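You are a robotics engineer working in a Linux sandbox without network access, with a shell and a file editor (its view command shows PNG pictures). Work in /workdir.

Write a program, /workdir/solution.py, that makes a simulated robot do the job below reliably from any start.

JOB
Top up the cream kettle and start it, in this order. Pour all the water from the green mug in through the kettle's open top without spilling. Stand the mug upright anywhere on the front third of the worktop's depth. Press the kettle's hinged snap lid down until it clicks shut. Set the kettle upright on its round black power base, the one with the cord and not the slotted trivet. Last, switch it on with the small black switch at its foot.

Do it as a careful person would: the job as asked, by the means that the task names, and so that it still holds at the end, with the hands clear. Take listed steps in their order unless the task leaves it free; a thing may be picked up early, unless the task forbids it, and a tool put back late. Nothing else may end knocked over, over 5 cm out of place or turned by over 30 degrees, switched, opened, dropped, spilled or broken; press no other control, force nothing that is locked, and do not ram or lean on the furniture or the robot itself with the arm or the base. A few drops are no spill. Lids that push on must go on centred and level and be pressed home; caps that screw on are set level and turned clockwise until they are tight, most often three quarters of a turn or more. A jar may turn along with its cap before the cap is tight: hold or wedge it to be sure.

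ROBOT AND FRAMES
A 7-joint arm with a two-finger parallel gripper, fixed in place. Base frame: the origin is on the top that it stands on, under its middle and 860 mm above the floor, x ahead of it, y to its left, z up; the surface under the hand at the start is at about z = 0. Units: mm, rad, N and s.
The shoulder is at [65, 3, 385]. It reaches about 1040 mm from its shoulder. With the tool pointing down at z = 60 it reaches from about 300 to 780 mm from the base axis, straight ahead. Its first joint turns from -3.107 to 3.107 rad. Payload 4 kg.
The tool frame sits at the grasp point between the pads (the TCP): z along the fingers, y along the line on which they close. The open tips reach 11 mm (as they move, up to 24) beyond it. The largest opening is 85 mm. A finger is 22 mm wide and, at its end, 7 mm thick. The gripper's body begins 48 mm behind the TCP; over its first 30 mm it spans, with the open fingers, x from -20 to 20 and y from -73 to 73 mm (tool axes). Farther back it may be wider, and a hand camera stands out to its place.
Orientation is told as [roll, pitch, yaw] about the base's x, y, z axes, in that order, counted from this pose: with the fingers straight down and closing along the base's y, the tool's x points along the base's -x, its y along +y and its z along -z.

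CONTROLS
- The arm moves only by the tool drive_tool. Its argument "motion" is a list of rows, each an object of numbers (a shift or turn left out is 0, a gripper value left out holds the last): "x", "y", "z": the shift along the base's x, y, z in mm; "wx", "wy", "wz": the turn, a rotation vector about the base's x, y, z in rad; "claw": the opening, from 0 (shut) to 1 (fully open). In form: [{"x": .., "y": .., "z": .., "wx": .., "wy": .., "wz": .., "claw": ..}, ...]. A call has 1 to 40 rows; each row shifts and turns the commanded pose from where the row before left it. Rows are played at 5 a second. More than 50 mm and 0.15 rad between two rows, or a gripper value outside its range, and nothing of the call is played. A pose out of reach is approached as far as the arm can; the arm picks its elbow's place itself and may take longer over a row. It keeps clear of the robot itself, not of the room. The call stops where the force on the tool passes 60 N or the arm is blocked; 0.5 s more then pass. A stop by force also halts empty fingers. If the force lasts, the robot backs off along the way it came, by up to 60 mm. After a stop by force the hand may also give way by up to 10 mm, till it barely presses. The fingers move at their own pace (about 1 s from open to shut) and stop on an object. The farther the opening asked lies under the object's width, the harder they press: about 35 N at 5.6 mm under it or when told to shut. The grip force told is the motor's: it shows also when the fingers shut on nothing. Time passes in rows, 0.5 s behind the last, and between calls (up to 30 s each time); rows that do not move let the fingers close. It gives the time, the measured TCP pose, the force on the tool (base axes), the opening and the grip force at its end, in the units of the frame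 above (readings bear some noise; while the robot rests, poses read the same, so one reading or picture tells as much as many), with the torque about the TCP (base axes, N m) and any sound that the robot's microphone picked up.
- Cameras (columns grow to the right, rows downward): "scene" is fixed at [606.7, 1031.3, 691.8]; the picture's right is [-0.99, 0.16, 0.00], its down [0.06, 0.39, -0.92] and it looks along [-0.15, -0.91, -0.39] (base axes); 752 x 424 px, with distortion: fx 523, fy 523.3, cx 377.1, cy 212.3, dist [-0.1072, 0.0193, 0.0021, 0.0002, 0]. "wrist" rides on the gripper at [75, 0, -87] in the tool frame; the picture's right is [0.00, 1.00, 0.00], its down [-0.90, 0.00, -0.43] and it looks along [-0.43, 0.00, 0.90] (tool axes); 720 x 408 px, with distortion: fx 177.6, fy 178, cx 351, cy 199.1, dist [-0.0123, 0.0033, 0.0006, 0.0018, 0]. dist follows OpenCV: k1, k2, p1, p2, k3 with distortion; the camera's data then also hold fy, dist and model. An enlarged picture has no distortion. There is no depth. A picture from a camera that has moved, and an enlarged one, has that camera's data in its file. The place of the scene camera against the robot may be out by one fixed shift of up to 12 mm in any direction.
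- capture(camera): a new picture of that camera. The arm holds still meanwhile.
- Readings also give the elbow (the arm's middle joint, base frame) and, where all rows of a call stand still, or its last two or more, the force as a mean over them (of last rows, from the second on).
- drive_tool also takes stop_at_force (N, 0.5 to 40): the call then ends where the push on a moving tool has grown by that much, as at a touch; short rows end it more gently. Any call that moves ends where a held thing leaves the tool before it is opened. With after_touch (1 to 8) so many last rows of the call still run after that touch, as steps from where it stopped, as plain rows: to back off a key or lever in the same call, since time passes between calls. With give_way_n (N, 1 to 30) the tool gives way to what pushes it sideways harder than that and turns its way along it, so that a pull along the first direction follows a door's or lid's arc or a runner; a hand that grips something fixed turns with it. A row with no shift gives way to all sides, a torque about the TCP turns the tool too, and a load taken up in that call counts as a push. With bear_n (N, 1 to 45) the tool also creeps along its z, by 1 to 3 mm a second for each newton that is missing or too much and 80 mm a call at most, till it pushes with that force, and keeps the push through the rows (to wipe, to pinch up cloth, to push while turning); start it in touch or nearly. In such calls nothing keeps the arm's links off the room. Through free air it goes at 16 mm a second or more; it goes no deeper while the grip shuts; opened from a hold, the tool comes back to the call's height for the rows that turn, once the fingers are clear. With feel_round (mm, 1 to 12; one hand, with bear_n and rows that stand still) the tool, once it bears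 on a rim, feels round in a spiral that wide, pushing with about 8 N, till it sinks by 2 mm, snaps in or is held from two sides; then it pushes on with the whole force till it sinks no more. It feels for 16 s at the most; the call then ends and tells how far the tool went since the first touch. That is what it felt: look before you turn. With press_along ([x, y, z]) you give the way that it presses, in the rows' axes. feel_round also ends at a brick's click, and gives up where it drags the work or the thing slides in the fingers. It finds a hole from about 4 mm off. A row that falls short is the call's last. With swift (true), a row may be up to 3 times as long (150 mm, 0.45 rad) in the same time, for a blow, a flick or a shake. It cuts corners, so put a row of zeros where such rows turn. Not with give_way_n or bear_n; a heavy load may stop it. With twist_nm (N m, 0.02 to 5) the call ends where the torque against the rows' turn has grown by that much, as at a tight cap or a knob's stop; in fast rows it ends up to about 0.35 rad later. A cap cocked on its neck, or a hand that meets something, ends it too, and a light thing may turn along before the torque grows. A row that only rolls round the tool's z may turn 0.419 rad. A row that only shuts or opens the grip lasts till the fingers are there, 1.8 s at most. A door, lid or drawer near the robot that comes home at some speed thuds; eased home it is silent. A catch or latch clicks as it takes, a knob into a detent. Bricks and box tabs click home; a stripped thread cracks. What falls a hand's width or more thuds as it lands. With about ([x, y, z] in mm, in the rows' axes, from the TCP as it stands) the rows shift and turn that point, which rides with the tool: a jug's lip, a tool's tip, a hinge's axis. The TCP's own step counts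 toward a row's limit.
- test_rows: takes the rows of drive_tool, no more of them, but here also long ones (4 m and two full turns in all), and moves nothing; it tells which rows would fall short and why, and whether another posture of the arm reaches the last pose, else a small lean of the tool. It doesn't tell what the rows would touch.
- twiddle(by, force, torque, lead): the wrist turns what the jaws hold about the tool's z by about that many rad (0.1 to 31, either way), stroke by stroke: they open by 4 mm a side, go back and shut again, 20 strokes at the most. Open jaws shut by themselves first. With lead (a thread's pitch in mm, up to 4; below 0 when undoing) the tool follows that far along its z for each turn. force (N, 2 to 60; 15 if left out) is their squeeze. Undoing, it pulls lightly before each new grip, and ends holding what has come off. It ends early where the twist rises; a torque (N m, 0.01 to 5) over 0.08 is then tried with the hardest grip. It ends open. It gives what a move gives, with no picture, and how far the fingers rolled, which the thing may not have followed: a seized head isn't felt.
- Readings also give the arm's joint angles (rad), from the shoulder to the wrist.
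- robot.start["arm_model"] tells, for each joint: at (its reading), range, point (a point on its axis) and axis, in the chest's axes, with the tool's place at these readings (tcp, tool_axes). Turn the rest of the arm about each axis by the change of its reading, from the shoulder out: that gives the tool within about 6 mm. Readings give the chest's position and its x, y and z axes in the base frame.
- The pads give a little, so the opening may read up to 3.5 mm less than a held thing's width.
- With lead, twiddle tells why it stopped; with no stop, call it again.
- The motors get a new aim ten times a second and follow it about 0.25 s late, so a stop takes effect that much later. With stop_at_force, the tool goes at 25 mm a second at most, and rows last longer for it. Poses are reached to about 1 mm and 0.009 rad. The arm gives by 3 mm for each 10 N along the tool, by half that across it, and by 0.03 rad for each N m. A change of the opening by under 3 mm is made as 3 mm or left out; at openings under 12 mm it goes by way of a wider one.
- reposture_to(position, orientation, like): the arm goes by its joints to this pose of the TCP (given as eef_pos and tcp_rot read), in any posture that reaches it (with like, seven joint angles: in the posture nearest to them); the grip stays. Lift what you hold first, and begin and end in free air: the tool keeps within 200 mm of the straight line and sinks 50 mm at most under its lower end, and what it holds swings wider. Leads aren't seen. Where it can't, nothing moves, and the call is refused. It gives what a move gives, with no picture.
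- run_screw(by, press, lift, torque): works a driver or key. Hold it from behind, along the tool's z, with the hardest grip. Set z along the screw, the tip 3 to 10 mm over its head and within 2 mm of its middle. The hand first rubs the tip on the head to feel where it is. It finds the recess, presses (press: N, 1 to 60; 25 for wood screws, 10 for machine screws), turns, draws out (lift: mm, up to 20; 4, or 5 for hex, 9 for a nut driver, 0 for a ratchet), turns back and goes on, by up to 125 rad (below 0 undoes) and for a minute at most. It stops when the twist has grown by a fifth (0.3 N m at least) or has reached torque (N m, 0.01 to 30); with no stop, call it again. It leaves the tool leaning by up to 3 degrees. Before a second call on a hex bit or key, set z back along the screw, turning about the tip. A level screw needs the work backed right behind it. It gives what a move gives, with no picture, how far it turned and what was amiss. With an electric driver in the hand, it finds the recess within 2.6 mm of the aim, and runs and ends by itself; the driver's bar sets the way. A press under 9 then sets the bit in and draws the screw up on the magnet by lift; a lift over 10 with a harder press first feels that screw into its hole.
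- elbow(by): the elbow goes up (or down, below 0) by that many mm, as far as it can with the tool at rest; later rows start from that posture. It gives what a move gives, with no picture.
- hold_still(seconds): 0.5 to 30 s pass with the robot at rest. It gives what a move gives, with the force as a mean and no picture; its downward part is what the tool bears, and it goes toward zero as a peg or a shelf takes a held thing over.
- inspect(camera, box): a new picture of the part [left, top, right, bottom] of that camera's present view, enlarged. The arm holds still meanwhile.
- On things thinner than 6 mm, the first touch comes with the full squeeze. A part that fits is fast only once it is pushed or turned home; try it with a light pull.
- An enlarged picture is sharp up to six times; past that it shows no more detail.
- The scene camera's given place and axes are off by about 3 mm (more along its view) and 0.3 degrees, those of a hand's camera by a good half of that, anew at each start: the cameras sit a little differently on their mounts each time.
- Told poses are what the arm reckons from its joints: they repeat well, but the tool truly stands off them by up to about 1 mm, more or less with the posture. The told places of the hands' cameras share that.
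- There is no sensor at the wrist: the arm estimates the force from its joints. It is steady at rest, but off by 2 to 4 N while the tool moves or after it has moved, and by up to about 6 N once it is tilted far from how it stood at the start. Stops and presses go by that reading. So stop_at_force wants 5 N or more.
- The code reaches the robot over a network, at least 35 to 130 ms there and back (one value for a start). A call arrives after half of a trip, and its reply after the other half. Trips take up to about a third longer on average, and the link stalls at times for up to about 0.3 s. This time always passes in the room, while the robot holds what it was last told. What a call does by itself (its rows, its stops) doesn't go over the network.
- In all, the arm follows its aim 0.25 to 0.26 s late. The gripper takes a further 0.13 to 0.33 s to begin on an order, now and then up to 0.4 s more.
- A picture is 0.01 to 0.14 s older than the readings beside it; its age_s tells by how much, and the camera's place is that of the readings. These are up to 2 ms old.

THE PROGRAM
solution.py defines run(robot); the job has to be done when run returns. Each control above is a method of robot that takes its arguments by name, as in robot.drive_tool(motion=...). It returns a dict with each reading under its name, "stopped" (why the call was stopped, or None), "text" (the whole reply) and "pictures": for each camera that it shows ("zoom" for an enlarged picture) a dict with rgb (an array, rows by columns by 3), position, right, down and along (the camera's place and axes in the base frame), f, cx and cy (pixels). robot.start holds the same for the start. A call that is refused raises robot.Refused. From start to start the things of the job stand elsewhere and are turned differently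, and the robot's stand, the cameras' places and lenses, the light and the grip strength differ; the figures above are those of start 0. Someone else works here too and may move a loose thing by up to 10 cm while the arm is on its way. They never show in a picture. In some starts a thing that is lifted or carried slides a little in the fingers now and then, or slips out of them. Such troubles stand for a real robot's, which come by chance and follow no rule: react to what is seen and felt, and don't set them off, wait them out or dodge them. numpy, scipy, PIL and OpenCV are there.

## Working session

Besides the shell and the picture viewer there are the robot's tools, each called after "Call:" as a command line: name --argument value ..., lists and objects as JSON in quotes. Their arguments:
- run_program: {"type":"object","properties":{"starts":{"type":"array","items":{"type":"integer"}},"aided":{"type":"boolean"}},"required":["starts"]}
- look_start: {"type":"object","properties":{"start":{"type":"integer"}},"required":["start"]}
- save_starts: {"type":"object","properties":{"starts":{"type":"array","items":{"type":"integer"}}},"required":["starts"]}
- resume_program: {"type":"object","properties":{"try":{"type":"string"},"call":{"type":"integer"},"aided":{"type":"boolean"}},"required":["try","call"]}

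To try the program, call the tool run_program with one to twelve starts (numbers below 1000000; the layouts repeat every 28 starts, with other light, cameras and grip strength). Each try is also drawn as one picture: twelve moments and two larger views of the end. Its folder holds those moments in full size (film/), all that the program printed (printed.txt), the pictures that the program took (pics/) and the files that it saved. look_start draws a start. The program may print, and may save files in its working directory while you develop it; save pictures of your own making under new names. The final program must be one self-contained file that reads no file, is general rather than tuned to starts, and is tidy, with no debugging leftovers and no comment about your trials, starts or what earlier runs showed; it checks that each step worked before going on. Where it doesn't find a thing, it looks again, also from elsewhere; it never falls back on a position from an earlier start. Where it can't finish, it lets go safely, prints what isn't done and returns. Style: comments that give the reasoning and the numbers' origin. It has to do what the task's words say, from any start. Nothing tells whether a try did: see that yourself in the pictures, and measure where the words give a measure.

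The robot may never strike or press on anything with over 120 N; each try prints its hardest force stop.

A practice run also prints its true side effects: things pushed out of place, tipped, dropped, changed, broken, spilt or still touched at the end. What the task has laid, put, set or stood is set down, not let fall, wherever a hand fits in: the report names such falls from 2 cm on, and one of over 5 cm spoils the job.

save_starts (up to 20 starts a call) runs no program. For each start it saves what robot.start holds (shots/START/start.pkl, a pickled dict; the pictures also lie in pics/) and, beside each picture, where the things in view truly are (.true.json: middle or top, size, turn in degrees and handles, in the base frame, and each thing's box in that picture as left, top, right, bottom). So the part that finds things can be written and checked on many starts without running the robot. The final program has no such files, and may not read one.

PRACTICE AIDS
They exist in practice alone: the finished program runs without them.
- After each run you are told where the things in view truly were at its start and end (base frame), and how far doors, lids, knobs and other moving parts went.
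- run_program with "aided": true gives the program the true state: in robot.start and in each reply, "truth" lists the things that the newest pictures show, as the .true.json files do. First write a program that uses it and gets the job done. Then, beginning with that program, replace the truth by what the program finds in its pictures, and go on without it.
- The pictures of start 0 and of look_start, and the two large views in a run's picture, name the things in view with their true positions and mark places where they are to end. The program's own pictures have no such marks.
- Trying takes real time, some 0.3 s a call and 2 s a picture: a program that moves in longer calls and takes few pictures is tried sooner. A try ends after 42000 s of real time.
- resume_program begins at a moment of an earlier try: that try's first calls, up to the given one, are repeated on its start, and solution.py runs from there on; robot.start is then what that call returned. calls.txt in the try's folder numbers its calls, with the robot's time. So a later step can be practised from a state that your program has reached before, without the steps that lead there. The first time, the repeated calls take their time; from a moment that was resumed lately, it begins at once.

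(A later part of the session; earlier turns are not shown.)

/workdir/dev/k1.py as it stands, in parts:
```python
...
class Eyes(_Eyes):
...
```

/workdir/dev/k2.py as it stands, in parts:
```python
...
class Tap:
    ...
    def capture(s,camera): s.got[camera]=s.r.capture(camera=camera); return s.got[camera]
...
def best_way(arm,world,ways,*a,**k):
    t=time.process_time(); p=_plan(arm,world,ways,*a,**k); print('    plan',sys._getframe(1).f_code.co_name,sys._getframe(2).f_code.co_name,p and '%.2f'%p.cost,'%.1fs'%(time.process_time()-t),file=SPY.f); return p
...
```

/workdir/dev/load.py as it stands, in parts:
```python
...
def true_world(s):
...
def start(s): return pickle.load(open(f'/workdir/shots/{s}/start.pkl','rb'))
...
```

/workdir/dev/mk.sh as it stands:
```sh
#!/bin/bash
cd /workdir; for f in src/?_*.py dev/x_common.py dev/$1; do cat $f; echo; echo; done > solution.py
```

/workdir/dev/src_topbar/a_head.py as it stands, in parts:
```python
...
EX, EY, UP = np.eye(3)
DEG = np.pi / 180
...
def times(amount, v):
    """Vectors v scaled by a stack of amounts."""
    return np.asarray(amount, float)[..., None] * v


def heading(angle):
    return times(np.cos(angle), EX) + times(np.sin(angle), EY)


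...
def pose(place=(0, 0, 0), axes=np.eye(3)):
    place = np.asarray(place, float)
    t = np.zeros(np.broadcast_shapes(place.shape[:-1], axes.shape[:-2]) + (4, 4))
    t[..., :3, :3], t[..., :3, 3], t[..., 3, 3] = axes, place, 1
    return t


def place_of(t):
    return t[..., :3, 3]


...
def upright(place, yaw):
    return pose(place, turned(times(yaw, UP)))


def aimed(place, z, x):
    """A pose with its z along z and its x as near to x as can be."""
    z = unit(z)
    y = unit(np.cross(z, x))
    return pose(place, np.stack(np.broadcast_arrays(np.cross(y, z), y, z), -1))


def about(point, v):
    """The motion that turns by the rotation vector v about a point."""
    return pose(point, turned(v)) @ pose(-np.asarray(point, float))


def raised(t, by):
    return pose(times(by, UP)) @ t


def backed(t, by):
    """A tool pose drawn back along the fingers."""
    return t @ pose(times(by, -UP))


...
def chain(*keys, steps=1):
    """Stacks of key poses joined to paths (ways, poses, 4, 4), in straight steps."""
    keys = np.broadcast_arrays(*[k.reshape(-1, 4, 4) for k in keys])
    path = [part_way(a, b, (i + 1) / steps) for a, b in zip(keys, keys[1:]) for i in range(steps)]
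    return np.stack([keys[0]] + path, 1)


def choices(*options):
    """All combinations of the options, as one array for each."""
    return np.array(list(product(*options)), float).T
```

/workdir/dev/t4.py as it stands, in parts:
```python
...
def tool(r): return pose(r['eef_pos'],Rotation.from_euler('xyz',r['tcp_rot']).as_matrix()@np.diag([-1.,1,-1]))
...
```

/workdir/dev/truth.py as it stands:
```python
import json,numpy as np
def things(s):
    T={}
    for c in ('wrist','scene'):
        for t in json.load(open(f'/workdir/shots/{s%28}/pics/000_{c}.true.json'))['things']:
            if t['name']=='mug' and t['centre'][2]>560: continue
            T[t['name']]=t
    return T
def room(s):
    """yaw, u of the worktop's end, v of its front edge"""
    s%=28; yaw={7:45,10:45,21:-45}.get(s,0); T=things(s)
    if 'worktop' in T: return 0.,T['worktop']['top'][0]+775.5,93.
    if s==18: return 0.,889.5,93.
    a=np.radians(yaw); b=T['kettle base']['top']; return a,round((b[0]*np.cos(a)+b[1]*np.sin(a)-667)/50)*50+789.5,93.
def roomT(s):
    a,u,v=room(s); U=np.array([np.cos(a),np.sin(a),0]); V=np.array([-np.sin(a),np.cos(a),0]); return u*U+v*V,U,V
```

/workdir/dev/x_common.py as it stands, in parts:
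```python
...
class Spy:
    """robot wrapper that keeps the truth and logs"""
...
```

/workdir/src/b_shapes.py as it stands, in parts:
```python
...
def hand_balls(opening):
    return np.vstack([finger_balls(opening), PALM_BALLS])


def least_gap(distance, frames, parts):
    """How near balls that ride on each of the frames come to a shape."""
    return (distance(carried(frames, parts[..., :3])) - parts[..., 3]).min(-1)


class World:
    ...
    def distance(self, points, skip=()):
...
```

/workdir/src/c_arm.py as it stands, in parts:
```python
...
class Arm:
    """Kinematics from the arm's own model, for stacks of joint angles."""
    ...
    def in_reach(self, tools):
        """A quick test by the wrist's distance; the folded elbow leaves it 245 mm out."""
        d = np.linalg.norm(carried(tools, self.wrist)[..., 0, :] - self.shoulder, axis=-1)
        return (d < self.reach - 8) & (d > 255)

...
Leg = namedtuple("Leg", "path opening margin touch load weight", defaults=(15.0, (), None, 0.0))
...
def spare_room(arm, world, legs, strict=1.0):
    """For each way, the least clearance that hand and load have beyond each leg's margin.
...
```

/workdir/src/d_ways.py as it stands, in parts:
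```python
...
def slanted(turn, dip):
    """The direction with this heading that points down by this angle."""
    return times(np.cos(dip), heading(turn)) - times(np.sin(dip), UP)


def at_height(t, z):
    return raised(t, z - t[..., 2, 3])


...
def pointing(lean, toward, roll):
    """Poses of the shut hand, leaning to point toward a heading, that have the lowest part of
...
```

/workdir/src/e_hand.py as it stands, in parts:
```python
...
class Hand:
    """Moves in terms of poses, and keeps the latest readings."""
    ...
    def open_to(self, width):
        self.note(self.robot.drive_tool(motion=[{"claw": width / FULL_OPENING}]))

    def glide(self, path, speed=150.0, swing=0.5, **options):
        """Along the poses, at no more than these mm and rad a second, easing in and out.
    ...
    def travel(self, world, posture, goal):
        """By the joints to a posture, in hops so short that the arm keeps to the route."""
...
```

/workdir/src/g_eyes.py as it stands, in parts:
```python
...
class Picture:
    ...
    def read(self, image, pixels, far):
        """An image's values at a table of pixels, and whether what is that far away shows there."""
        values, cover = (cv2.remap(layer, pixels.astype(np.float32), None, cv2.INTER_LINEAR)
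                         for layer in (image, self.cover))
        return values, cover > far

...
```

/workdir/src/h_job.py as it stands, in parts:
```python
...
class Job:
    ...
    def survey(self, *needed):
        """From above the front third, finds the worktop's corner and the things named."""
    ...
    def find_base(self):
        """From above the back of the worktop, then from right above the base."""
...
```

Call:
resume_program --try "021_start517" --call 90 --aided true

```text
start 517: the program ran to its end; ended at 201 s after 21 calls; force stops 0; side effects: none; picture: runs/033_start517/film.png
truly, at the start (base frame, mm): mug middle [404.0, -25.0, 48.0], turned 145.0 degrees; kettle middle [808.0, -6.0, 98.0], turned -36.0 degrees; worktop top [165.0, -32.0, 0.0], turned 180.0 degrees; kettle lid middle [826.0, -18.0, 256.0], turned to 81.9 degrees (shut 0.0, open 82.0); kettle base top [699.0, -537.0, 17.0], turned 10.0 degrees; kettle switch middle [771.0, -98.0, 22.0], turned to -0.0 degrees (shut 0.0, open 14.0); mug middle [360.0, -560.0, 628.0], turned 155.0 degrees; tumbler middle [500.0, -560.0, 626.0], turned 180.0 degrees
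truly, at the end (base frame, mm): mug middle [380.0, -28.0, 48.0], turned -159.0 degrees; kettle middle [809.0, -6.0, 98.0], turned -36.0 degrees; worktop top [165.0, -32.0, 0.0], turned 180.0 degrees; kettle lid middle [787.0, 11.0, 199.0], turned to -0.0 degrees (shut 0.0, open 82.0); kettle base top [699.0, -537.0, 17.0], turned 10.0 degrees; kettle switch middle [771.0, -98.0, 22.0], turned to 0.0 degrees (shut 0.0, open 14.0); kettle base cord middle [707.0, -536.0, 66.0]; kettle base plug middle [650.0, -631.0, 160.0], turned 180.0 degrees; kettle base middle [699.0, -537.0, 12.0], turned -10.0 degrees; aubergine middle [620.0, -350.0, 62.0], turned -168.0 degrees; trivet middle [520.0, -525.0, 9.0], turned 180.0 degrees; aubergine middle [599.0, -235.0, 63.0], turned 172.0 degrees; wooden board middle [570.0, -290.0, 11.0], turned -177.0 degrees; onion middle [445.0, -350.0, 61.0], turned -180.0 degrees; garlic bulb middle [440.0, -240.0, 48.0], turned -180.0 degrees
truly, parts that move: kettle lid turns from 0 (shut) to 82 (open) degrees: 81.9 at the start, -0 to 81.9 on the way, -0 at the end; kettle switch turns from 0 (shut) to 14 (open) degrees: -0 at the start, -0 to -0 on the way, 0 at the end; top wide drawer slides from 0 (shut) to 380 (open) mm: 0 at the start, 0 to 0 on the way, 0 at the end; kitchen scale tare button slides from 0 (shut) to 2 (open) mm: -0 at the start, -0 to -0 on the way, -0 at the end
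over [[699.0, -537.0, 17.0], 10.0] [ 718. -454.  240.] None
touch [[699.0, -537.0, 17.0], 10.0] [ 728. -471.  138.] None
drag [[699.0, -537.0, 17.0], 10.0] [ 728. -473.  138.] None
drag [[699.0, -537.0, 17.0], 10.0] [ 728. -475.  138.] None
drag [[699.0, -537.0, 17.0], 10.0] [ 729. -477.  136.] None
drag [[699.0, -537.0, 17.0], 10.0] [ 729. -479.  136.] None
drag [[699.0, -537.0, 17.0], 10.0] [ 729. -481.  136.] None
drag [[699.0, -537.0, 17.0], 10.0] [ 729. -484.  136.] None
drag [[699.0, -537.0, 17.0], 10.0] [ 729. -486.  136.] None
drag [[699.0, -537.0, 17.0], 10.0] [ 728. -489.  136.] None
drag [[699.0, -537.0, 17.0], 10.0] [ 726. -492.  136.] None
up [[699.0, -537.0, 17.0], 10.0] [ 725. -491.  182.] None
up [[699.0, -537.0, 17.0], 10.0] [ 723. -490.  215.] None
```

```bash
cd /workdir && cat > dev/x5.py <<'EOF'
def run(robot):
    S=Spy(robot); h=Hand(S); W=true_world(13); W.kettle=upright([784,14,0],-36*DEG); W.mug=upright([398,-21,0],-159*DEG); W.lid=0
    def rep(t,pic=False):
        if pic: S.capture(camera='wrist')
        k=S.T.get('kettle base'); print(t,k and [k['top'],k['yaw']], place_of(h.tool).round(),h.stopped and h.stopped[:40])
    h.open_to(0); c=place_of(W.base)
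    A=np.arange(35,-56,-15)*DEG
    lean,toward,roll=choices(np.array([10,20,30,40])*DEG,np.arange(0,360,20)*DEG,np.array([0,90,-90,180])*DEG)
    hands=pointing(lean,toward,roll)
    spots=pose(c+times(66,heading(A))+17*UP)
    def legs(i):
        path=spots[None]@hands[i][:,None]
        return [Leg(chain(raised(path[:,0],150),raised(path[:,0],15),steps=2),0,4,('clutter','top')),Leg(path,0,4,('clutter','top')),Leg(chain(raised(path[:,-1],150)),0,4,('clutter',))]
    p=best_way(h.arm,W,(lean**2+.15*np.abs(roll),legs),near=h.q); print(p.cost,lean[p.index]/DEG,toward[p.index]/DEG,roll[p.index]/DEG)
    h.travel(W,p.posture,p.paths[0][0]); rep('over',True)
    path=p.paths[1]
    h.glide(p.paths[0],60)
    h.glide(raised(path[0],-10),10,stop_at_force=8); rep('touch')
    z=h.tool[2,3]-3
    for q in path[1:]:
        h.glide(at_height(q,z),20); rep('drag')
    h.glide(raised(h.tool,150),60); h.open_to(85); rep('up',True)
EOF
dev/mk.sh x5.py
```

```text
(no output)
```

Call:
resume_program --try "021_start517" --call 90 --aided true

```text
start 517: the program ran to its end; ended at 195 s after 15 calls; force stops 0; side effects: kettle base plug is still touched; picture: runs/034_start517/film.png
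truly, at the start (base frame, mm): mug middle [404.0, -25.0, 48.0], turned 145.0 degrees; kettle middle [808.0, -6.0, 98.0], turned -36.0 degrees; worktop top [165.0, -32.0, 0.0], turned 180.0 degrees; kettle lid middle [826.0, -18.0, 256.0], turned to 81.9 degrees (shut 0.0, open 82.0); kettle base top [699.0, -537.0, 17.0], turned 10.0 degrees; kettle switch middle [771.0, -98.0, 22.0], turned to -0.0 degrees (shut 0.0, open 14.0); mug middle [360.0, -560.0, 628.0], turned 155.0 degrees; tumbler middle [500.0, -560.0, 626.0], turned 180.0 degrees
truly, at the end (base frame, mm): mug middle [380.0, -28.0, 48.0], turned -159.0 degrees; kettle middle [809.0, -6.0, 98.0], turned -36.0 degrees; worktop top [165.0, -32.0, 0.0], turned 180.0 degrees; kettle lid middle [787.0, 11.0, 199.0], turned to -0.0 degrees (shut 0.0, open 82.0); kettle base top [699.0, -540.0, 17.0], turned -25.0 degrees; kettle switch middle [771.0, -98.0, 22.0], turned to 0.0 degrees (shut 0.0, open 14.0); kettle base plug middle [650.0, -631.0, 160.0], turned -180.0 degrees; kettle base cord middle [714.0, -553.0, 61.0]; kettle base middle [699.0, -540.0, 12.0], turned -45.0 degrees; trivet middle [519.0, -525.0, 9.0], turned -180.0 degrees; aubergine middle [620.0, -350.0, 62.0], turned -168.0 degrees; wooden board middle [570.0, -290.0, 11.0], turned -177.0 degrees; aubergine middle [599.0, -235.0, 63.0], turned 172.0 degrees; onion middle [445.0, -350.0, 61.0], turned -180.0 degrees
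truly, parts that move: kettle lid turns from 0 (shut) to 82 (open) degrees: 81.9 at the start, -0 to 81.9 on the way, -0 at the end; kettle switch turns from 0 (shut) to 14 (open) degrees: -0 at the start, -0 to -0 on the way, 0 at the end; top wide drawer slides from 0 (shut) to 380 (open) mm: 0 at the start, 0 to 0 on the way, 0 at the end
0.5786798417684383 40.0 300.0 0.0
over [[699.0, -537.0, 17.0], 10.0] [ 749. -492.  192.] None
touch [[699.0, -537.0, 17.0], 10.0] [ 750. -492.   41.] stopped in row 15: the force on the tool
drag [[702.0, -540.0, 17.0], 8.0] [ 758. -505.   41.] None
drag [[705.0, -540.0, 17.0], 3.0] [ 764. -523.   41.] None
drag [[702.0, -540.0, 17.0], -7.0] [ 759. -544.   41.] None
drag [[707.0, -540.0, 17.0], -11.0] [ 761. -552.   41.] None
drag [[706.0, -540.0, 17.0], -11.0] [ 750. -570.   41.] None
drag [[704.0, -540.0, 17.0], -11.0] [ 740. -580.   41.] None
up [[699.0, -540.0, 17.0], -25.0] [ 722. -592.  174.] None
```

```bash
cd /workdir && ls runs/034_start517/pics | tail -3; python3 - <<'EOF'
import cv2,glob,numpy as np
f=sorted(glob.glob('/workdir/runs/034_start517/pics/*wrist.png'))[-2:]
ims=[(255*(cv2.imread(x)/255.)**.6).astype(np.uint8) for x in f]
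cv2.imwrite('/workdir/view/l13.png',np.hstack(ims))
EOF
```

```text
115_wrist.png
129_wrist.json
129_wrist.png
```

View /workdir/view/l13.png

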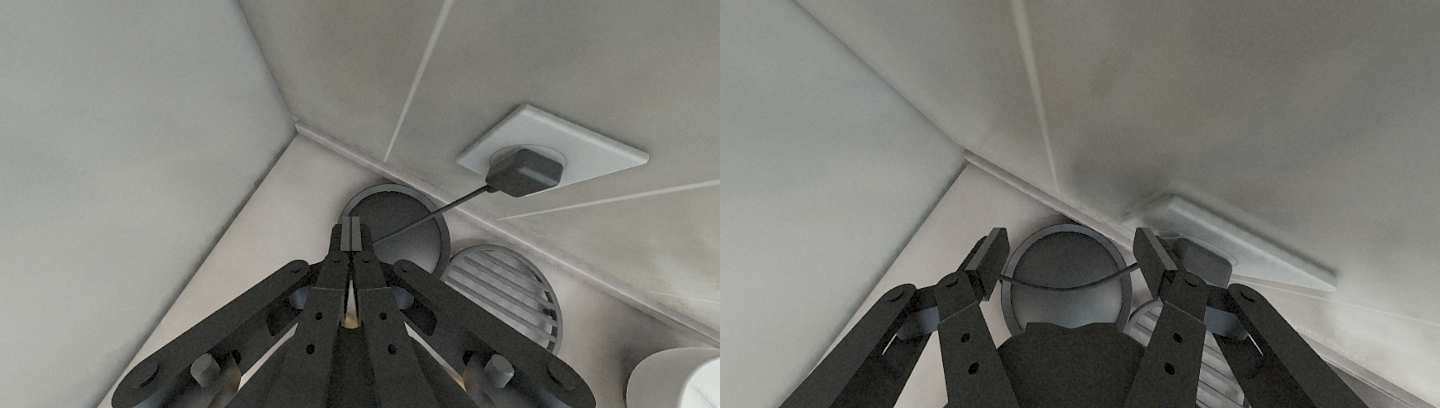

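```bash
cd /workdir && cat > dev/x5.py <<'EOF'
def run(robot):
    S=Spy(robot); h=Hand(S); W=true_world(13); W.kettle=upright([784,14,0],-36*DEG); W.mug=upright([398,-21,0],-159*DEG); W.lid=0
    def rep(t,pic=False):
        if pic: S.capture(camera='wrist')
        k=S.T.get('kettle base'); print(t,k and [k['top'],k['yaw']], place_of(h.tool).round(),h.stopped and h.stopped[:40],h.width)
    c=place_of(W.base); view=h.tool; qv=h.q; root=61*DEG
    A=root-np.linspace(0,115,9)*DEG; R=np.linspace(64,82,9)
    lean,side,roll,yaw=choices(np.array([5,15,25,35,45])*DEG,np.array([-20,0,20])*DEG,np.array([0,180])*DEG,np.array([0,-30,-60])*DEG)
    hands=about([0,0,0],times(side,heading(root)))@backed(aimed((0,0,0),slanted(root+np.pi+0*lean,np.pi/2-lean),heading(root+np.pi)+UP)@upright((0,0,0),roll),17)
    spots=c+times(R,heading(A))+37*UP
    def legs(i):
        path=upright(spots[None],yaw[i][:,None]*np.linspace(0,1,9))@hands[i][:,None]
        return [Leg(chain(backed(path[:,0],90),path[:,0],steps=2),30,4,('top',)),Leg(path,5,4,('top',)),Leg(chain(path[:,-1],backed(path[:,-1],90),steps=2),20,2,('top',))]
    p=best_way(h.arm,W,(lean**2+side**2+.05*np.abs(roll)+.3*np.abs(yaw+.5),legs),near=h.q); print(p.cost,*[round(v[p.index]/DEG) for v in (lean,side,roll,yaw)])
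    h.travel(W,p.posture,p.paths[0][0]); h.open_to(30); rep('over',True)
    path=p.paths[1]
    h.glide(p.paths[0],25,stop_at_force=8); rep('down'); h.open_to(0); rep('shut')
    for q in (path[1:3],path[3:5],path[5:7],path[7:]):
        h.glide(q,25,stop_at_force=8); rep('lead')
    h.open_to(20); h.glide(p.paths[2],60); rep('up',True)
    h.travel(W,qv,view); h.open_to(85); rep('view',True)
EOF
dev/mk.sh x5.py; cat > dev/last.py <<'EOF'
import cv2,glob,numpy as np,sys,json
d=sorted(glob.glob('/workdir/runs/*_start*'))[-1] if len(sys.argv)<3 else '/workdir/runs/'+sys.argv[2]
ims=[]
for x in sorted(glob.glob(d+'/pics/*wrist.png'))[-int(sys.argv[1]):]:
    p=json.load(open(x[:-3]+'json')); im=cv2.imread(x); A=np.array([p['right'],p['down'],p['along']]); q=A@(np.array([699,-537,40])-p['position']); c=(q[:2]/q[2]*p['f']+[p['cx'],p['cy']]); r=int(190*p['f']/q[2])
    im=cv2.resize(cv2.getRectSubPix(im,(2*r,2*r),tuple(map(float,c))),(500,500),interpolation=cv2.INTER_CUBIC); ims.append((255*(im/255.)**.55).astype(np.uint8))
cv2.imwrite('/workdir/view/l13.png',np.hstack(ims))
EOF
```

```text
(no output)
```

Call:
resume_program --try "021_start517" --call 90 --aided true

```text
start 517: the program crashed; ended at 164 s after 0 calls; force stops 0; side effects: none; picture: runs/035_start517/film.png
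truly, at the start (base frame, mm): mug middle [404.0, -25.0, 48.0], turned 145.0 degrees; kettle middle [808.0, -6.0, 98.0], turned -36.0 degrees; worktop top [165.0, -32.0, 0.0], turned 180.0 degrees; kettle lid middle [826.0, -18.0, 256.0], turned to 81.9 degrees (shut 0.0, open 82.0); kettle base top [699.0, -537.0, 17.0], turned 10.0 degrees; kettle switch middle [771.0, -98.0, 22.0], turned to -0.0 degrees (shut 0.0, open 14.0); mug middle [360.0, -560.0, 628.0], turned 155.0 degrees; tumbler middle [500.0, -560.0, 626.0], turned 180.0 degrees
truly, at the end (base frame, mm): mug middle [380.0, -28.0, 48.0], turned -159.0 degrees; kettle middle [809.0, -6.0, 98.0], turned -36.0 degrees; worktop top [165.0, -32.0, 0.0], turned 180.0 degrees; kettle lid middle [787.0, 11.0, 199.0], turned to -0.0 degrees (shut 0.0, open 82.0); kettle base top [699.0, -537.0, 17.0], turned 10.0 degrees; kettle switch middle [771.0, -98.0, 22.0], turned to 0.0 degrees (shut 0.0, open 14.0); tumbler middle [500.0, -560.0, 626.0], turned 180.0 degrees; kettle base plug middle [650.0, -631.0, 160.0], turned 180.0 degrees; aubergine middle [620.0, -350.0, 62.0], turned -168.0 degrees; kettle base cord middle [707.0, -536.0, 66.0]; aubergine middle [599.0, -235.0, 63.0], turned 172.0 degrees; mug middle [360.0, -560.0, 628.0], turned 155.0 degrees; wooden board middle [570.0, -290.0, 11.0], turned -177.0 degrees; onion middle [445.0, -350.0, 61.0], turned -180.0 degrees; kettle base middle [699.0, -537.0, 12.0], turned -10.0 degrees; trivet middle [520.0, -525.0, 9.0], turned 180.0 degrees
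truly, parts that move: kettle lid turns from 0 (shut) to 82 (open) degrees: 81.9 at the start, -0 to 81.9 on the way, -0 at the end; kettle switch turns from 0 (shut) to 14 (open) degrees: -0 at the start, -0 to -0 on the way, 0 at the end
Traceback (most recent call last):
  File "solution.py", line 1903, in run
    p=best_way(h.arm,W,(lean**2+side**2+.05*np.abs(roll)+.3*np.abs(yaw+.5),legs),near=h.q); print(p.cost,*[round(v[p.index]/DEG) for v in (lean,side,roll,yaw)])
                                                                                                  ^^^^^^
AttributeError: 'NoneType' object has no attribute 'cost'
```

```bash
cd /workdir && python3 dev/last.py 3
```

```text
Traceback (most recent call last):
  File "/workdir/dev/last.py", line 7, in <module>
    cv2.imwrite('/workdir/view/l13.png',np.hstack(ims))
                                        ~~~~~~~~~^^^^^
ValueError: need at least one array to concatenate
```

View /workdir/view/l13.png

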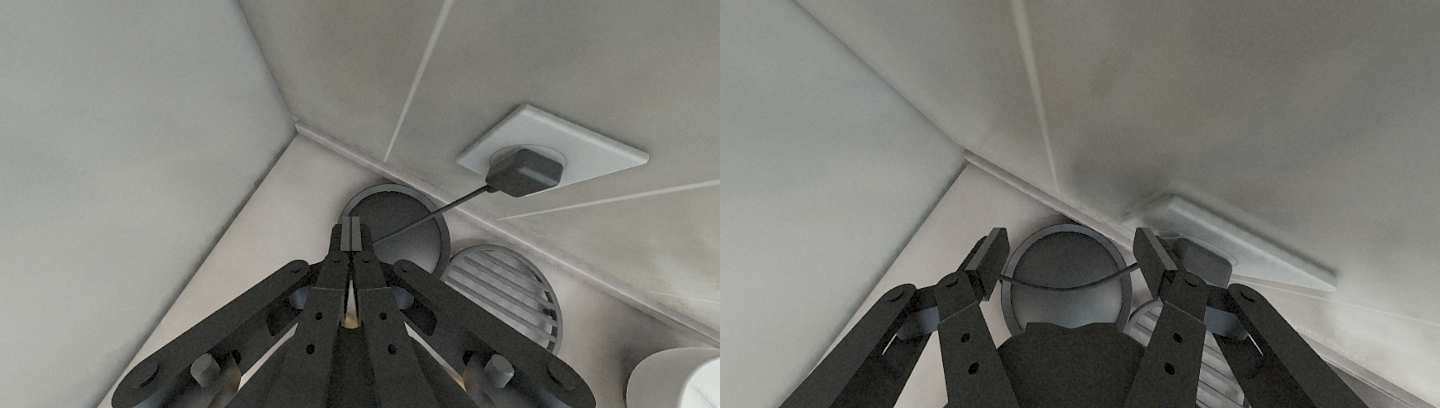

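```bash
cd /workdir && export OMP_NUM_THREADS=1 OPENBLAS_NUM_THREADS=1 && cat > dev/t22.py <<'EOF'
exec(open('/workdir/dev/load.py').read())
W=true_world(13); W.lid=0; arm=Arm(start(13)); c=place_of(W.base); root=61*DEG
print(arm.reach,arm.wrist)
A=root-np.linspace(0,115,9)*DEG; R=np.linspace(64,82,9)
lean,side,roll,yaw=choices(np.array([-25,-10,5,20,35,50])*DEG,np.array([-45,-30,-15,0,15,30,45])*DEG,np.array([0,180])*DEG,np.array([30,0,-30,-60])*DEG)
hands=about([0,0,0],times(side,heading(root)))@backed(aimed((0,0,0),slanted(root+np.pi+0*lean,np.pi/2-lean),heading(root+np.pi)+UP)@upright((0,0,0),roll),17)
spots=c+times(R,heading(A))+37*UP
def legs(i):
    path=upright(spots[None],yaw[i][:,None]*np.linspace(0,1,9))@hands[i][:,None]
    return [Leg(chain(backed(path[:,0],90),path[:,0],steps=2),30,4,('top',)),Leg(path,5,4,('top',)),Leg(chain(path[:,-1],backed(path[:,-1],90),steps=2),20,2,('top',))]
i=np.arange(len(lean)); L=legs(i)
reach=np.all([arm.in_reach(l.path).all(1) for l in L],0); print('reach',reach.sum(),len(i))
for l in L: print([(least_gap(lambda p:W.distance(p,l.touch),l.path[reach,k],hand_balls(l.opening))>l.margin).sum() for k in range(l.path.shape[1])])
r=spare_room(arm,W,L); 
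for k in np.nonzero(r>0)[0]: print([round(v[k]/DEG) for v in (lean,side,roll,yaw)],r[k].round(),end='; ')
p=best_way(arm,W,(lean**2+side**2+.05*np.abs(roll)+.3*np.abs(yaw+.5),legs)); print(p and (p.cost,[round(v[p.index]/DEG) for v in (lean,side,roll,yaw)]))
EOF
python3 dev/t22.py
```

```text
735.3373994355786 [[  -0.2    -0.07 -309.5 ]]
reach 28 336
[np.int64(12), np.int64(10), np.int64(0)]
[np.int64(8), np.int64(10), np.int64(15), np.int64(17), np.int64(18), np.int64(21), np.int64(20), np.int64(18), np.int64(13)]
[np.int64(5), np.int64(22), np.int64(26)]
None
```

```bash
cd /workdir && export OMP_NUM_THREADS=1 OPENBLAS_NUM_THREADS=1 && cat > dev/t22.py <<'EOF'
exec(open('/workdir/dev/load.py').read())
W=true_world(13); W.lid=0; arm=Arm(start(13)); c=place_of(W.base); root=61*DEG
A=root-np.linspace(0,115,9)*DEG; R=np.linspace(60,82,9)
lean,toward,flip,yaw=choices(np.arange(10,61,8)*DEG,np.arange(0,360,15)*DEG,[-1,1],np.array([15,0,-20])*DEG)
hands=backed(aimed((0,0,0),slanted(toward,np.pi/2-lean),times(flip,slanted(root,30*DEG))),16)
spots=c+times(R,heading(A))+41*UP
def legs(i):
    path=upright(spots[None],yaw[i][:,None]*np.linspace(0,1,9))@hands[i][:,None]
    return [Leg(chain(backed(path[:,0],90),path[:,0],steps=2),26,4,('top',)),Leg(path,5,4,('top',)),Leg(chain(path[:,-1],backed(path[:,-1],90),steps=2),18,2,('top',))]
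i=np.arange(len(lean)); L=legs(i)
reach=np.all([arm.in_reach(l.path).all(1) for l in L],0); print('reach',reach.sum(),len(i))
for l in L: print([int((least_gap(lambda p:W.distance(p,l.touch),l.path[reach,k],hand_balls(l.opening))>l.margin).sum()) for k in range(l.path.shape[1])])
r=spare_room(arm,W,L); 
for k in np.nonzero(r>0)[0]: print([round(v[k]/DEG) for v in (lean,toward,flip*DEG,yaw)],r[k].round(),end='; ')
p=best_way(arm,W,(lean**2+.3*np.abs(yaw),legs)); print(p and (p.cost,[round(v[p.index]/DEG) for v in (lean,toward,flip*DEG,yaw)]))
EOF
python3 dev/t22.py
```

```text
reach 72 1008
[38, 18, 1]
[7, 12, 19, 26, 35, 45, 44, 39, 25]
[26, 40, 56]
None
```

```bash
cd /workdir && export OMP_NUM_THREADS=1 OPENBLAS_NUM_THREADS=1 && cat > dev/t22.py <<'EOF'
exec(open('/workdir/dev/load.py').read())
W=true_world(13); W.lid=0; arm=Arm(start(13)); c=place_of(W.base); root=61*DEG
for r0,end in ((60,-55),(45,-60),(45,-75),(30,-60),(30,-75),(15,-75)):
  A=np.linspace(61,end,9)*DEG; R=np.interp(range(9),[0,4,8],[r0,75,80]); Z=np.interp(range(9),[0,4,8],[26+.56*(88-r0),45,41])
  lean,toward,flip,yaw=choices(np.arange(18,61,6)*DEG,np.arange(-120,30,10)*DEG,[-1,1],np.array([15,0,-20])*DEG)
  hands=backed(aimed((0,0,0),slanted(toward,np.pi/2-lean),times(flip,slanted(root,30*DEG))),16)
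  spots=c+times(R,heading(A))+times(Z,UP)
  def legs(i):
    path=upright(spots[None],yaw[i][:,None]*np.linspace(0,1,9))@hands[i][:,None]
    return [Leg(chain(backed(path[:,0],90),path[:,0],steps=2),26,4,('top',)),Leg(path,5,4,('top',)),Leg(chain(path[:,-1],backed(path[:,-1],90),steps=2),18,2,('top',))]
  i=np.arange(len(lean)); L=legs(i)
  reach=np.all([arm.in_reach(l.path).all(1) for l in L],0); print(r0,end,'reach',reach.sum(),len(i),end=' ')
  for l in L: print([int((least_gap(lambda p:W.distance(p,l.touch),l.path[reach,k],hand_balls(l.opening))>l.margin).sum()) for k in range(l.path.shape[1])],end=' ')
  r=spare_room(arm,W,L); print((r>0).sum(),r.max().round())
  p=best_way(arm,W,(lean**2+.3*np.abs(yaw),legs)); print(p and (p.cost,[round(v[p.index]/DEG) for v in (lean,toward,flip*DEG,yaw)]))
EOF
python3 dev/t22.py
```

```text
60 -55 reach 168 720 [93, 49, 11] [24, 32, 48, 74, 98, 103, 100, 83, 57] [61, 84, 135] 0 -0.0
None
45 -60 reach 166 720 [117, 71, 43] [43, 43, 56, 74, 98, 98, 94, 76, 50] [55, 84, 132] 0 -0.0
None
45 -75 reach 174 720 [121, 73, 43] [43, 46, 60, 92, 108, 106, 91, 60, 42] [43, 91, 130] 0 -1.0
None
30 -60 reach 166 720 [137, 94, 62] [62, 57, 60, 77, 98, 98, 94, 76, 50] [55, 84, 132] 1 0.0
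(np.float64(1.1992460954369664), [36, -30, 1, -20])
30 -75 reach 174 720 [143, 97, 63] [63, 58, 66, 91, 108, 106, 91, 60, 42] [43, 91, 130] 0 -1.0
None
15 -75 reach 174 720 [154, 122, 87] [87, 76, 76, 94, 108, 106, 91, 60, 42] [43, 91, 130] 0 -0.0
None
```

```bash
cd /workdir && export OMP_NUM_THREADS=1 OPENBLAS_NUM_THREADS=1 && sed -i 's/np.array(\[15,0,-20\])/np.array([0,-20,-40,-55,-70])/; s/lean\*\*2+.3\*np.abs(yaw)/lean**2+0*yaw/' dev/t22.py && python3 dev/t22.py
```

```text
60 -55 reach 222 1200 [162, 103, 35] [79, 83, 92, 115, 135, 139, 132, 128, 105] [115, 145, 194] 6 2.0
(np.float64(1.36635726353447), [48, 10, 1, -55])
45 -60 reach 207 1200 [170, 118, 88] [88, 83, 93, 113, 126, 127, 125, 115, 94] [100, 139, 176] 17 6.0
(np.float64(0.9277215442364851), [48, -30, -1, -40])
45 -75 reach 227 1200 [183, 126, 94] [94, 90, 103, 132, 140, 135, 128, 106, 96] [102, 165, 190] 18 5.0
(np.float64(0.890611481271261), [48, -30, -1, -40])
30 -60 reach 204 1200 [185, 135, 100] [100, 98, 98, 114, 126, 127, 125, 115, 94] [100, 137, 174] 21 6.0
(np.float64(0.9134129478292461), [48, -30, -1, -40])
30 -75 reach 224 1200 [202, 145, 106] [106, 104, 113, 132, 140, 135, 128, 106, 95] [101, 163, 188] 20 5.0
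(np.float64(0.890611481271261), [48, -30, -1, -40])
15 -75 reach 224 1200 [197, 172, 120] [120, 115, 117, 135, 140, 135, 128, 106, 95] [101, 163, 188] 20 5.0
(np.float64(0.890611481271261), [48, -30, -1, -40])
```

```bash
cd /workdir && cat > dev/x5.py <<'EOF'
def run(robot):
    S=Spy(robot); h=Hand(S); W=true_world(13); W.kettle=upright([784,14,0],-36*DEG); W.mug=upright([398,-21,0],-159*DEG); W.lid=0
    def rep(t,pic=False):
        if pic: S.capture(camera='wrist')
        k=S.T.get('kettle base'); print(t,k and [k['top'],k['yaw']], place_of(h.tool).round(),h.stopped and h.stopped[:40],h.width)
    c=place_of(W.base); view=h.tool; qv=h.q; root=61*DEG; r0,end=45,-75
    A=np.linspace(61,end,9)*DEG; R=np.interp(range(9),[0,4,8],[r0,75,80]); Z=np.interp(range(9),[0,4,8],[26+.56*(88-r0),45,41])
    lean,toward,flip,yaw=choices(np.arange(18,61,6)*DEG,np.arange(-120,30,10)*DEG,[-1,1],np.array([0,-20,-40,-55,-70])*DEG)
    hands=backed(aimed((0,0,0),slanted(toward,np.pi/2-lean),times(flip,slanted(root,30*DEG))),12)
    spots=c+times(R,heading(A))+times(Z,UP)
    def legs(i):
        path=upright(spots[None],yaw[i][:,None]*np.linspace(0,1,9))@hands[i][:,None]
        return [Leg(chain(backed(path[:,0],90),path[:,0],steps=2),26,3,('top',)),Leg(path,5,3,('top',)),Leg(chain(path[:,-1],backed(path[:,-1],90),steps=2),18,2,('top',))]
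    p=best_way(h.arm,W,(lean**2,legs),near=h.q); print(p.cost,*[round(v[p.index]/DEG) for v in (lean,toward,flip,yaw)])
    h.travel(W,p.posture,p.paths[0][0]); h.open_to(26); rep('over',True)
    path=p.paths[1]
    h.glide(p.paths[0],25,stop_at_force=8); rep('down'); h.open_to(0); rep('shut')
    for q in (path[1:3],path[3:5],path[5:7],path[7:]):
        h.glide(q,25,stop_at_force=8); rep('lead')
    h.open_to(18); h.glide(p.paths[2],60); rep('up',True)
    h.travel(W,qv,view); h.open_to(85); rep('view',True)
EOF
dev/mk.sh x5.py
```

```text
(no output)
```

Call:
resume_program --try "021_start517" --call 90 --aided true

```text
start 517: the program ran to its end; ended at 206 s after 21 calls; force stops 0; side effects: none; picture: runs/036_start517/film.png
truly, at the start (base frame, mm): mug middle [404.0, -25.0, 48.0], turned 145.0 degrees; kettle middle [808.0, -6.0, 98.0], turned -36.0 degrees; worktop top [165.0, -32.0, 0.0], turned 180.0 degrees; kettle lid middle [826.0, -18.0, 256.0], turned to 81.9 degrees (shut 0.0, open 82.0); kettle base top [699.0, -537.0, 17.0], turned 10.0 degrees; kettle switch middle [771.0, -98.0, 22.0], turned to -0.0 degrees (shut 0.0, open 14.0); mug middle [360.0, -560.0, 628.0], turned 155.0 degrees; tumbler middle [500.0, -560.0, 626.0], turned 180.0 degrees
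truly, at the end (base frame, mm): mug middle [380.0, -28.0, 48.0], turned -159.0 degrees; kettle middle [809.0, -6.0, 98.0], turned -36.0 degrees; worktop top [165.0, -32.0, 0.0], turned 180.0 degrees; kettle lid middle [787.0, 11.0, 199.0], turned to -0.0 degrees (shut 0.0, open 82.0); kettle base top [692.0, -524.0, 17.0], turned -87.0 degrees; kettle switch middle [771.0, -98.0, 22.0], turned to 0.0 degrees (shut 0.0, open 14.0); tumbler middle [500.0, -560.0, 626.0], turned 180.0 degrees; kettle base plug middle [650.0, -631.0, 160.0], turned 179.0 degrees; aubergine middle [620.0, -350.0, 62.0], turned -168.0 degrees; aubergine middle [599.0, -235.0, 63.0], turned 172.0 degrees; kettle base cord middle [696.0, -586.0, 69.0]; mug middle [360.0, -560.0, 628.0], turned 155.0 degrees; wooden board middle [570.0, -290.0, 11.0], turned -177.0 degrees; onion middle [445.0, -350.0, 61.0], turned -180.0 degrees; kettle base middle [692.0, -524.0, 12.0], turned -107.0 degrees; trivet middle [512.0, -522.0, 9.0], turned -177.0 degrees
truly, parts that move: kettle lid turns from 0 (shut) to 82 (open) degrees: 81.9 at the start, -0 to 81.9 on the way, -0 at the end; kettle switch turns from 0 (shut) to 14 (open) degrees: -0 at the start, -0 to -0 on the way, 0 at the end
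1.1834947666892617 48 -30 -57 -40
over [[699.0, -537.0, 17.0], 10.0] [ 655. -460.  118.] None 25.6
down [[699.0, -537.0, 17.0], 10.0] [ 714. -493.   58.] None 25.6
shut [[699.0, -537.0, 17.0], 10.0] [ 714. -494.   58.] None 5.2
lead [[707.0, -539.0, 17.0], -3.0] [ 742. -509.   59.] None 5.2
lead [[716.0, -540.0, 17.0], -27.0] [ 765. -540.   53.] None 5.2
lead [[717.0, -539.0, 17.0], -52.0] [ 761. -573.   48.] None 5.2
lead [[699.0, -540.0, 17.0], -86.0] [ 715. -608.   49.] None 5.2
up [[692.0, -524.0, 17.0], -87.0] [ 693. -543.  108.] None 17.9
view [[692.0, -524.0, 17.0], -87.0] [ 669. -385.  407.] None 85.2
```

```bash
cd /workdir && python3 dev/last.py 3
```

```text
(no output)
```

View /workdir/view/l13.png

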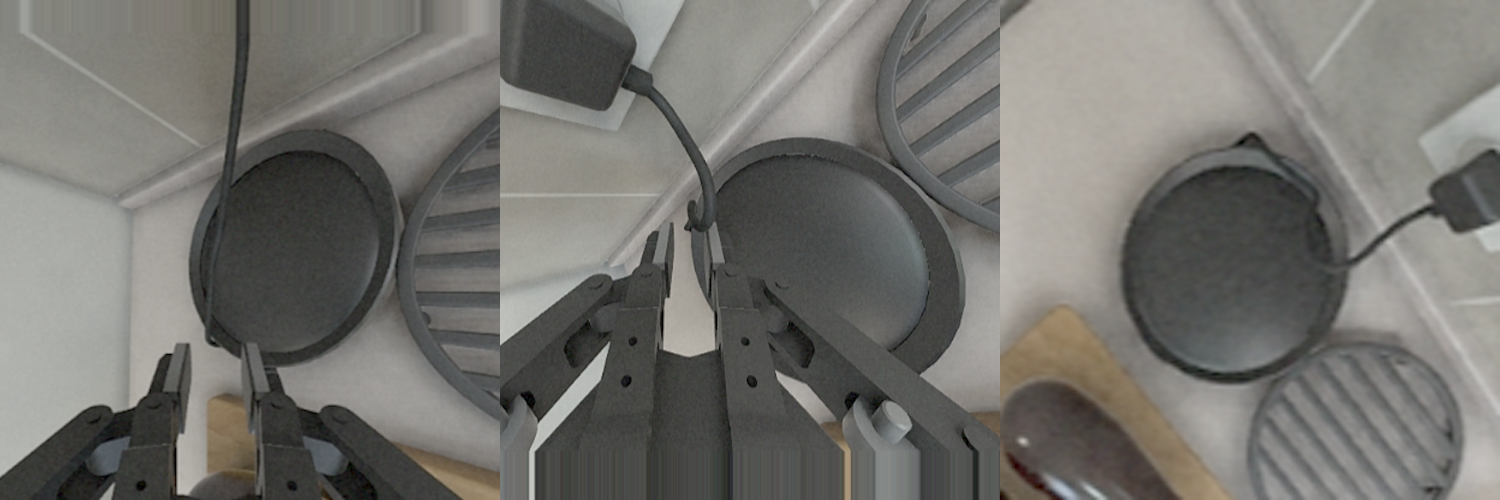

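```bash
cd /workdir && tail -3 runs/036_start517/calls.txt && head -2 runs/036_start517/calls.txt && cat >> dev/k1.py <<'EOF'
_room=Eyes.room
def _r(s,g):
    r=_room(s,g); return s.W.room if r is None else r
Eyes.room=_r
EOF
dev/mk.sh k1.py
```

```text
109 204.0 s reposture_to
110 205.9 s drive_tool
111 206.0 s capture
1 0.0 s capture
2 0.1 s capture
```

Call:
resume_program --try "036_start517" --call 110 --aided true

```text
start 517: the program ran to its end; ended at 354 s after 81 calls; force stops 0; side effects: none; picture: runs/037_start517/film.png
truly, at the start (base frame, mm): mug middle [404.0, -25.0, 48.0], turned 145.0 degrees; kettle middle [808.0, -6.0, 98.0], turned -36.0 degrees; worktop top [165.0, -32.0, 0.0], turned 180.0 degrees; kettle lid middle [826.0, -18.0, 256.0], turned to 81.9 degrees (shut 0.0, open 82.0); kettle base top [699.0, -537.0, 17.0], turned 10.0 degrees; kettle switch middle [771.0, -98.0, 22.0], turned to -0.0 degrees (shut 0.0, open 14.0); mug middle [360.0, -560.0, 628.0], turned 155.0 degrees; tumbler middle [500.0, -560.0, 626.0], turned 180.0 degrees
truly, at the end (base frame, mm): mug middle [380.0, -28.0, 48.0], turned -159.0 degrees; kettle middle [666.0, -535.0, 114.0], turned -153.0 degrees; worktop top [165.0, -32.0, 0.0], turned 180.0 degrees; kettle lid middle [691.0, -523.0, 215.0], turned to -0.0 degrees (shut 0.0, open 82.0); kettle switch middle [602.0, -461.0, 29.0], turned to 14.0 degrees (shut 0.0, open 14.0); aubergine middle [620.0, -350.0, 62.0], turned -168.0 degrees; trivet middle [512.0, -522.0, 9.0], turned -177.0 degrees; onion middle [445.0, -350.0, 61.0], turned -180.0 degrees; kettle base plug middle [650.0, -631.0, 160.0], turned 180.0 degrees; wooden board middle [570.0, -290.0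, 11.0], turned -177.0 degrees; aubergine middle [599.0, -235.0, 63.0], turned 172.0 degrees; kettle base middle [696.0, -526.0, 12.0], turned -104.0 degrees; kettle base cord middle [695.0, -600.0, 56.0]; garlic bulb middle [440.0, -240.0, 48.0], turned -180.0 degrees; serving bowl middle [280.0, -515.0, 38.0], turned 180.0 degrees; kitchen scale middle [275.0, -285.0, 9.0], turned 180.0 degrees
truly, parts that move: kettle lid turns from 0 (shut) to 82 (open) degrees: 81.9 at the start, -0 to 81.9 on the way, -0 at the end; kettle switch turns from 0 (shut) to 14 (open) degrees: -0 at the start, -0 to 14 on the way, 14 at the end; top wide drawer slides from 0 (shut) to 380 (open) mm: 0 at the start, 0 to 0 on the way, 0 at the end
Done.
calls 81 real 227 cpu 14
```

```bash
cd /workdir && d=$(ls -d runs/* | tail -1); cut -c1-220 $d/spy.txt | grep -v "watch\|plan make" | sed -n '/seat_kettle>come_to/,$p' | head -70
```

```text
    LOOK 8 call 43 seat_kettle>come_to>look
    find kettle at [730   9   0] chg [0 1 0] [0 0 0] ERR [1 0 0] [0 0 0] q 0.40 [2220  852] 0.1s lid 0
  44 grasp drive 279.1 [ 728 -136  166] F [ 1 -1  1] w 46.4 0   
  45 grasp drive 283.3 [796 -97 122] F [ 2 -1  2] w 46.4 0   
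  46 seat_kett drive 284.8 [796 -95 121] F [1 3 2] w 24.1 39   [(kettle, [[745, -19, 98], -60, 0])]
  47 seat_kett drive 287.6 [796 -98 136] F [  3   0 -11] w 30.4 37   [(kettle, [[737, -28, 106], -52, 6])]
  48 seat_kett drive 290.7 [795 -97 273] F [  1   0 -14] w 32.0 40   [(kettle, [[746, -24, 227], -58, 3])]
    LOOK 9 call 50 seat_kettle>check_hold>look
    in_hand kettle at [729  -1 128] chg [-25 -14 -18] [-5 12  3] ERR [1 2 0] [1 0 1] q 0.32 [3003  887] 0.7s tilt 3
    plan plan seat_kettle 1.49 0.0s
  51 seat_kett drive 298.8 [ 586 -562  289] F [  1   2 -13] w 31.6 40   [(kettle, [[664, -518, 245], -151, 1])]
  52 look captu [(kettle, [[664, -518, 246], -151, 1])]
  53 look captu [(kettle, [[664, -517, 246], -151, 1])]
    LOOK 10 call 53 seat_kettle>check_hold>look
    in_hand kettle at [ 694 -507  148] chg [-7 14 -1] [3 2 4] ERR [ 3 -4  0] [-1 -1 -1] q 0.29 [2910  594] 0.1s tilt 2
    plan plan seat_kettle 1.52 0.0s
  54 seat_kett drive 301.9 [ 586 -564  295] F [  0   2 -13] w 31.6 40   [(kettle, [[667, -524, 253], -155, 0])]
  55 seat_kett drive 305.4 [ 585 -577  210] F [  2   0 -10] w 31.2 40   [(kettle, [[668, -541, 166], -155, 0]), (base, [[696, -526, 17], -84])]
    LOOK 11 call 57 seat_kettle>check_hold>look
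    in_hand kettle at [ 697 -531   68] chg [ 0 -6 -2] [-1  0  0] ERR [ 1 -3  0] [-1  0 -1] q 0.31 [2874  531] 0.1s tilt 1
  58 carry drive 307.6 [ 584 -574  183] F [  2   3 -11] w 31.2 39   [(kettle, [[665, -535, 139], -154, 1])]
  59 set_down drive 310.0 [ 584 -575  173] F [  2   2 -11] w 31.2 40   [(kettle, [[665, -535, 130], -154, 2])]
  60 seat_kett drive 313.9 [ 584 -575  156] F [ 0  3 -7] w 30.8 40 stopped in row 17: the force on the tool changed by as much   [(kettle, [[666, -536, 115], -154, 2])]
  61 seat_kett drive 316.6 [ 584 -573  152] F [0 1 4] w 46.0 0   [(kettle, [[666, -535, 114], -153, 0])]
  62 seat_kett drive 319.0 [ 589 -585  139] F [1 0 3] w 46.0 0   
  63 seat_kett drive 319.8 [ 589 -585  139] F [1 0 3] w 46.0 0   
  64 let_go drive 324.0 [ 556 -514  184] F [1 0 2] w 46.0 0   
    LOOK 12 call 66 run>seat_kettle>look
    find kettle at [ 693 -521   17] chg [-5  5  0] [0 0 2] ERR [-1  0  1] [0 0 0] q 0.27 [2330  602] 0.1s lid 0
    plan plan switch_on 0.49 0.0s
  74 come_to drive 340.2 [ 599 -420  171] F [1 1 1] w 0.0 32   
    LOOK 13 call 76 switch_on>come_to>look
    find kettle at [ 693 -520   17] chg [0 1 0] [0 0 1] ERR [-2  1  1] [0 0 1] q 0.31 [2805  537] 0.1s lid 0
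  77 press drive 342.7 [ 595 -459   89] F [-1  1  3] w 0.0 31   
  78 switch_on drive 348.8 [ 595 -459   56] F [-2  1  4] w 0.0 32 stopped in row 28: the force on the tool changed by as much  click [(switch, 14)]
  79 switch_on drive 350.8 [ 595 -459   89] F [-1  1  0] w 0.0 32   
  80 press drive 352.0 [ 595 -458   88] F [-1  1  0] w 0.0 32   
  81 retreat drive 353.9 [ 597 -422  173] F [0 0 1] w 0.0 32   
```

```bash
cd /workdir && cp dev/log.py dev/k3.py && cat >> dev/k3.py <<'EOF'
def _run(robot):
    j=Job(robot); j.survey('mug','kettle'); j.find_base()
EOF
dev/mk.sh k3.py
```

```text
(no output)
```

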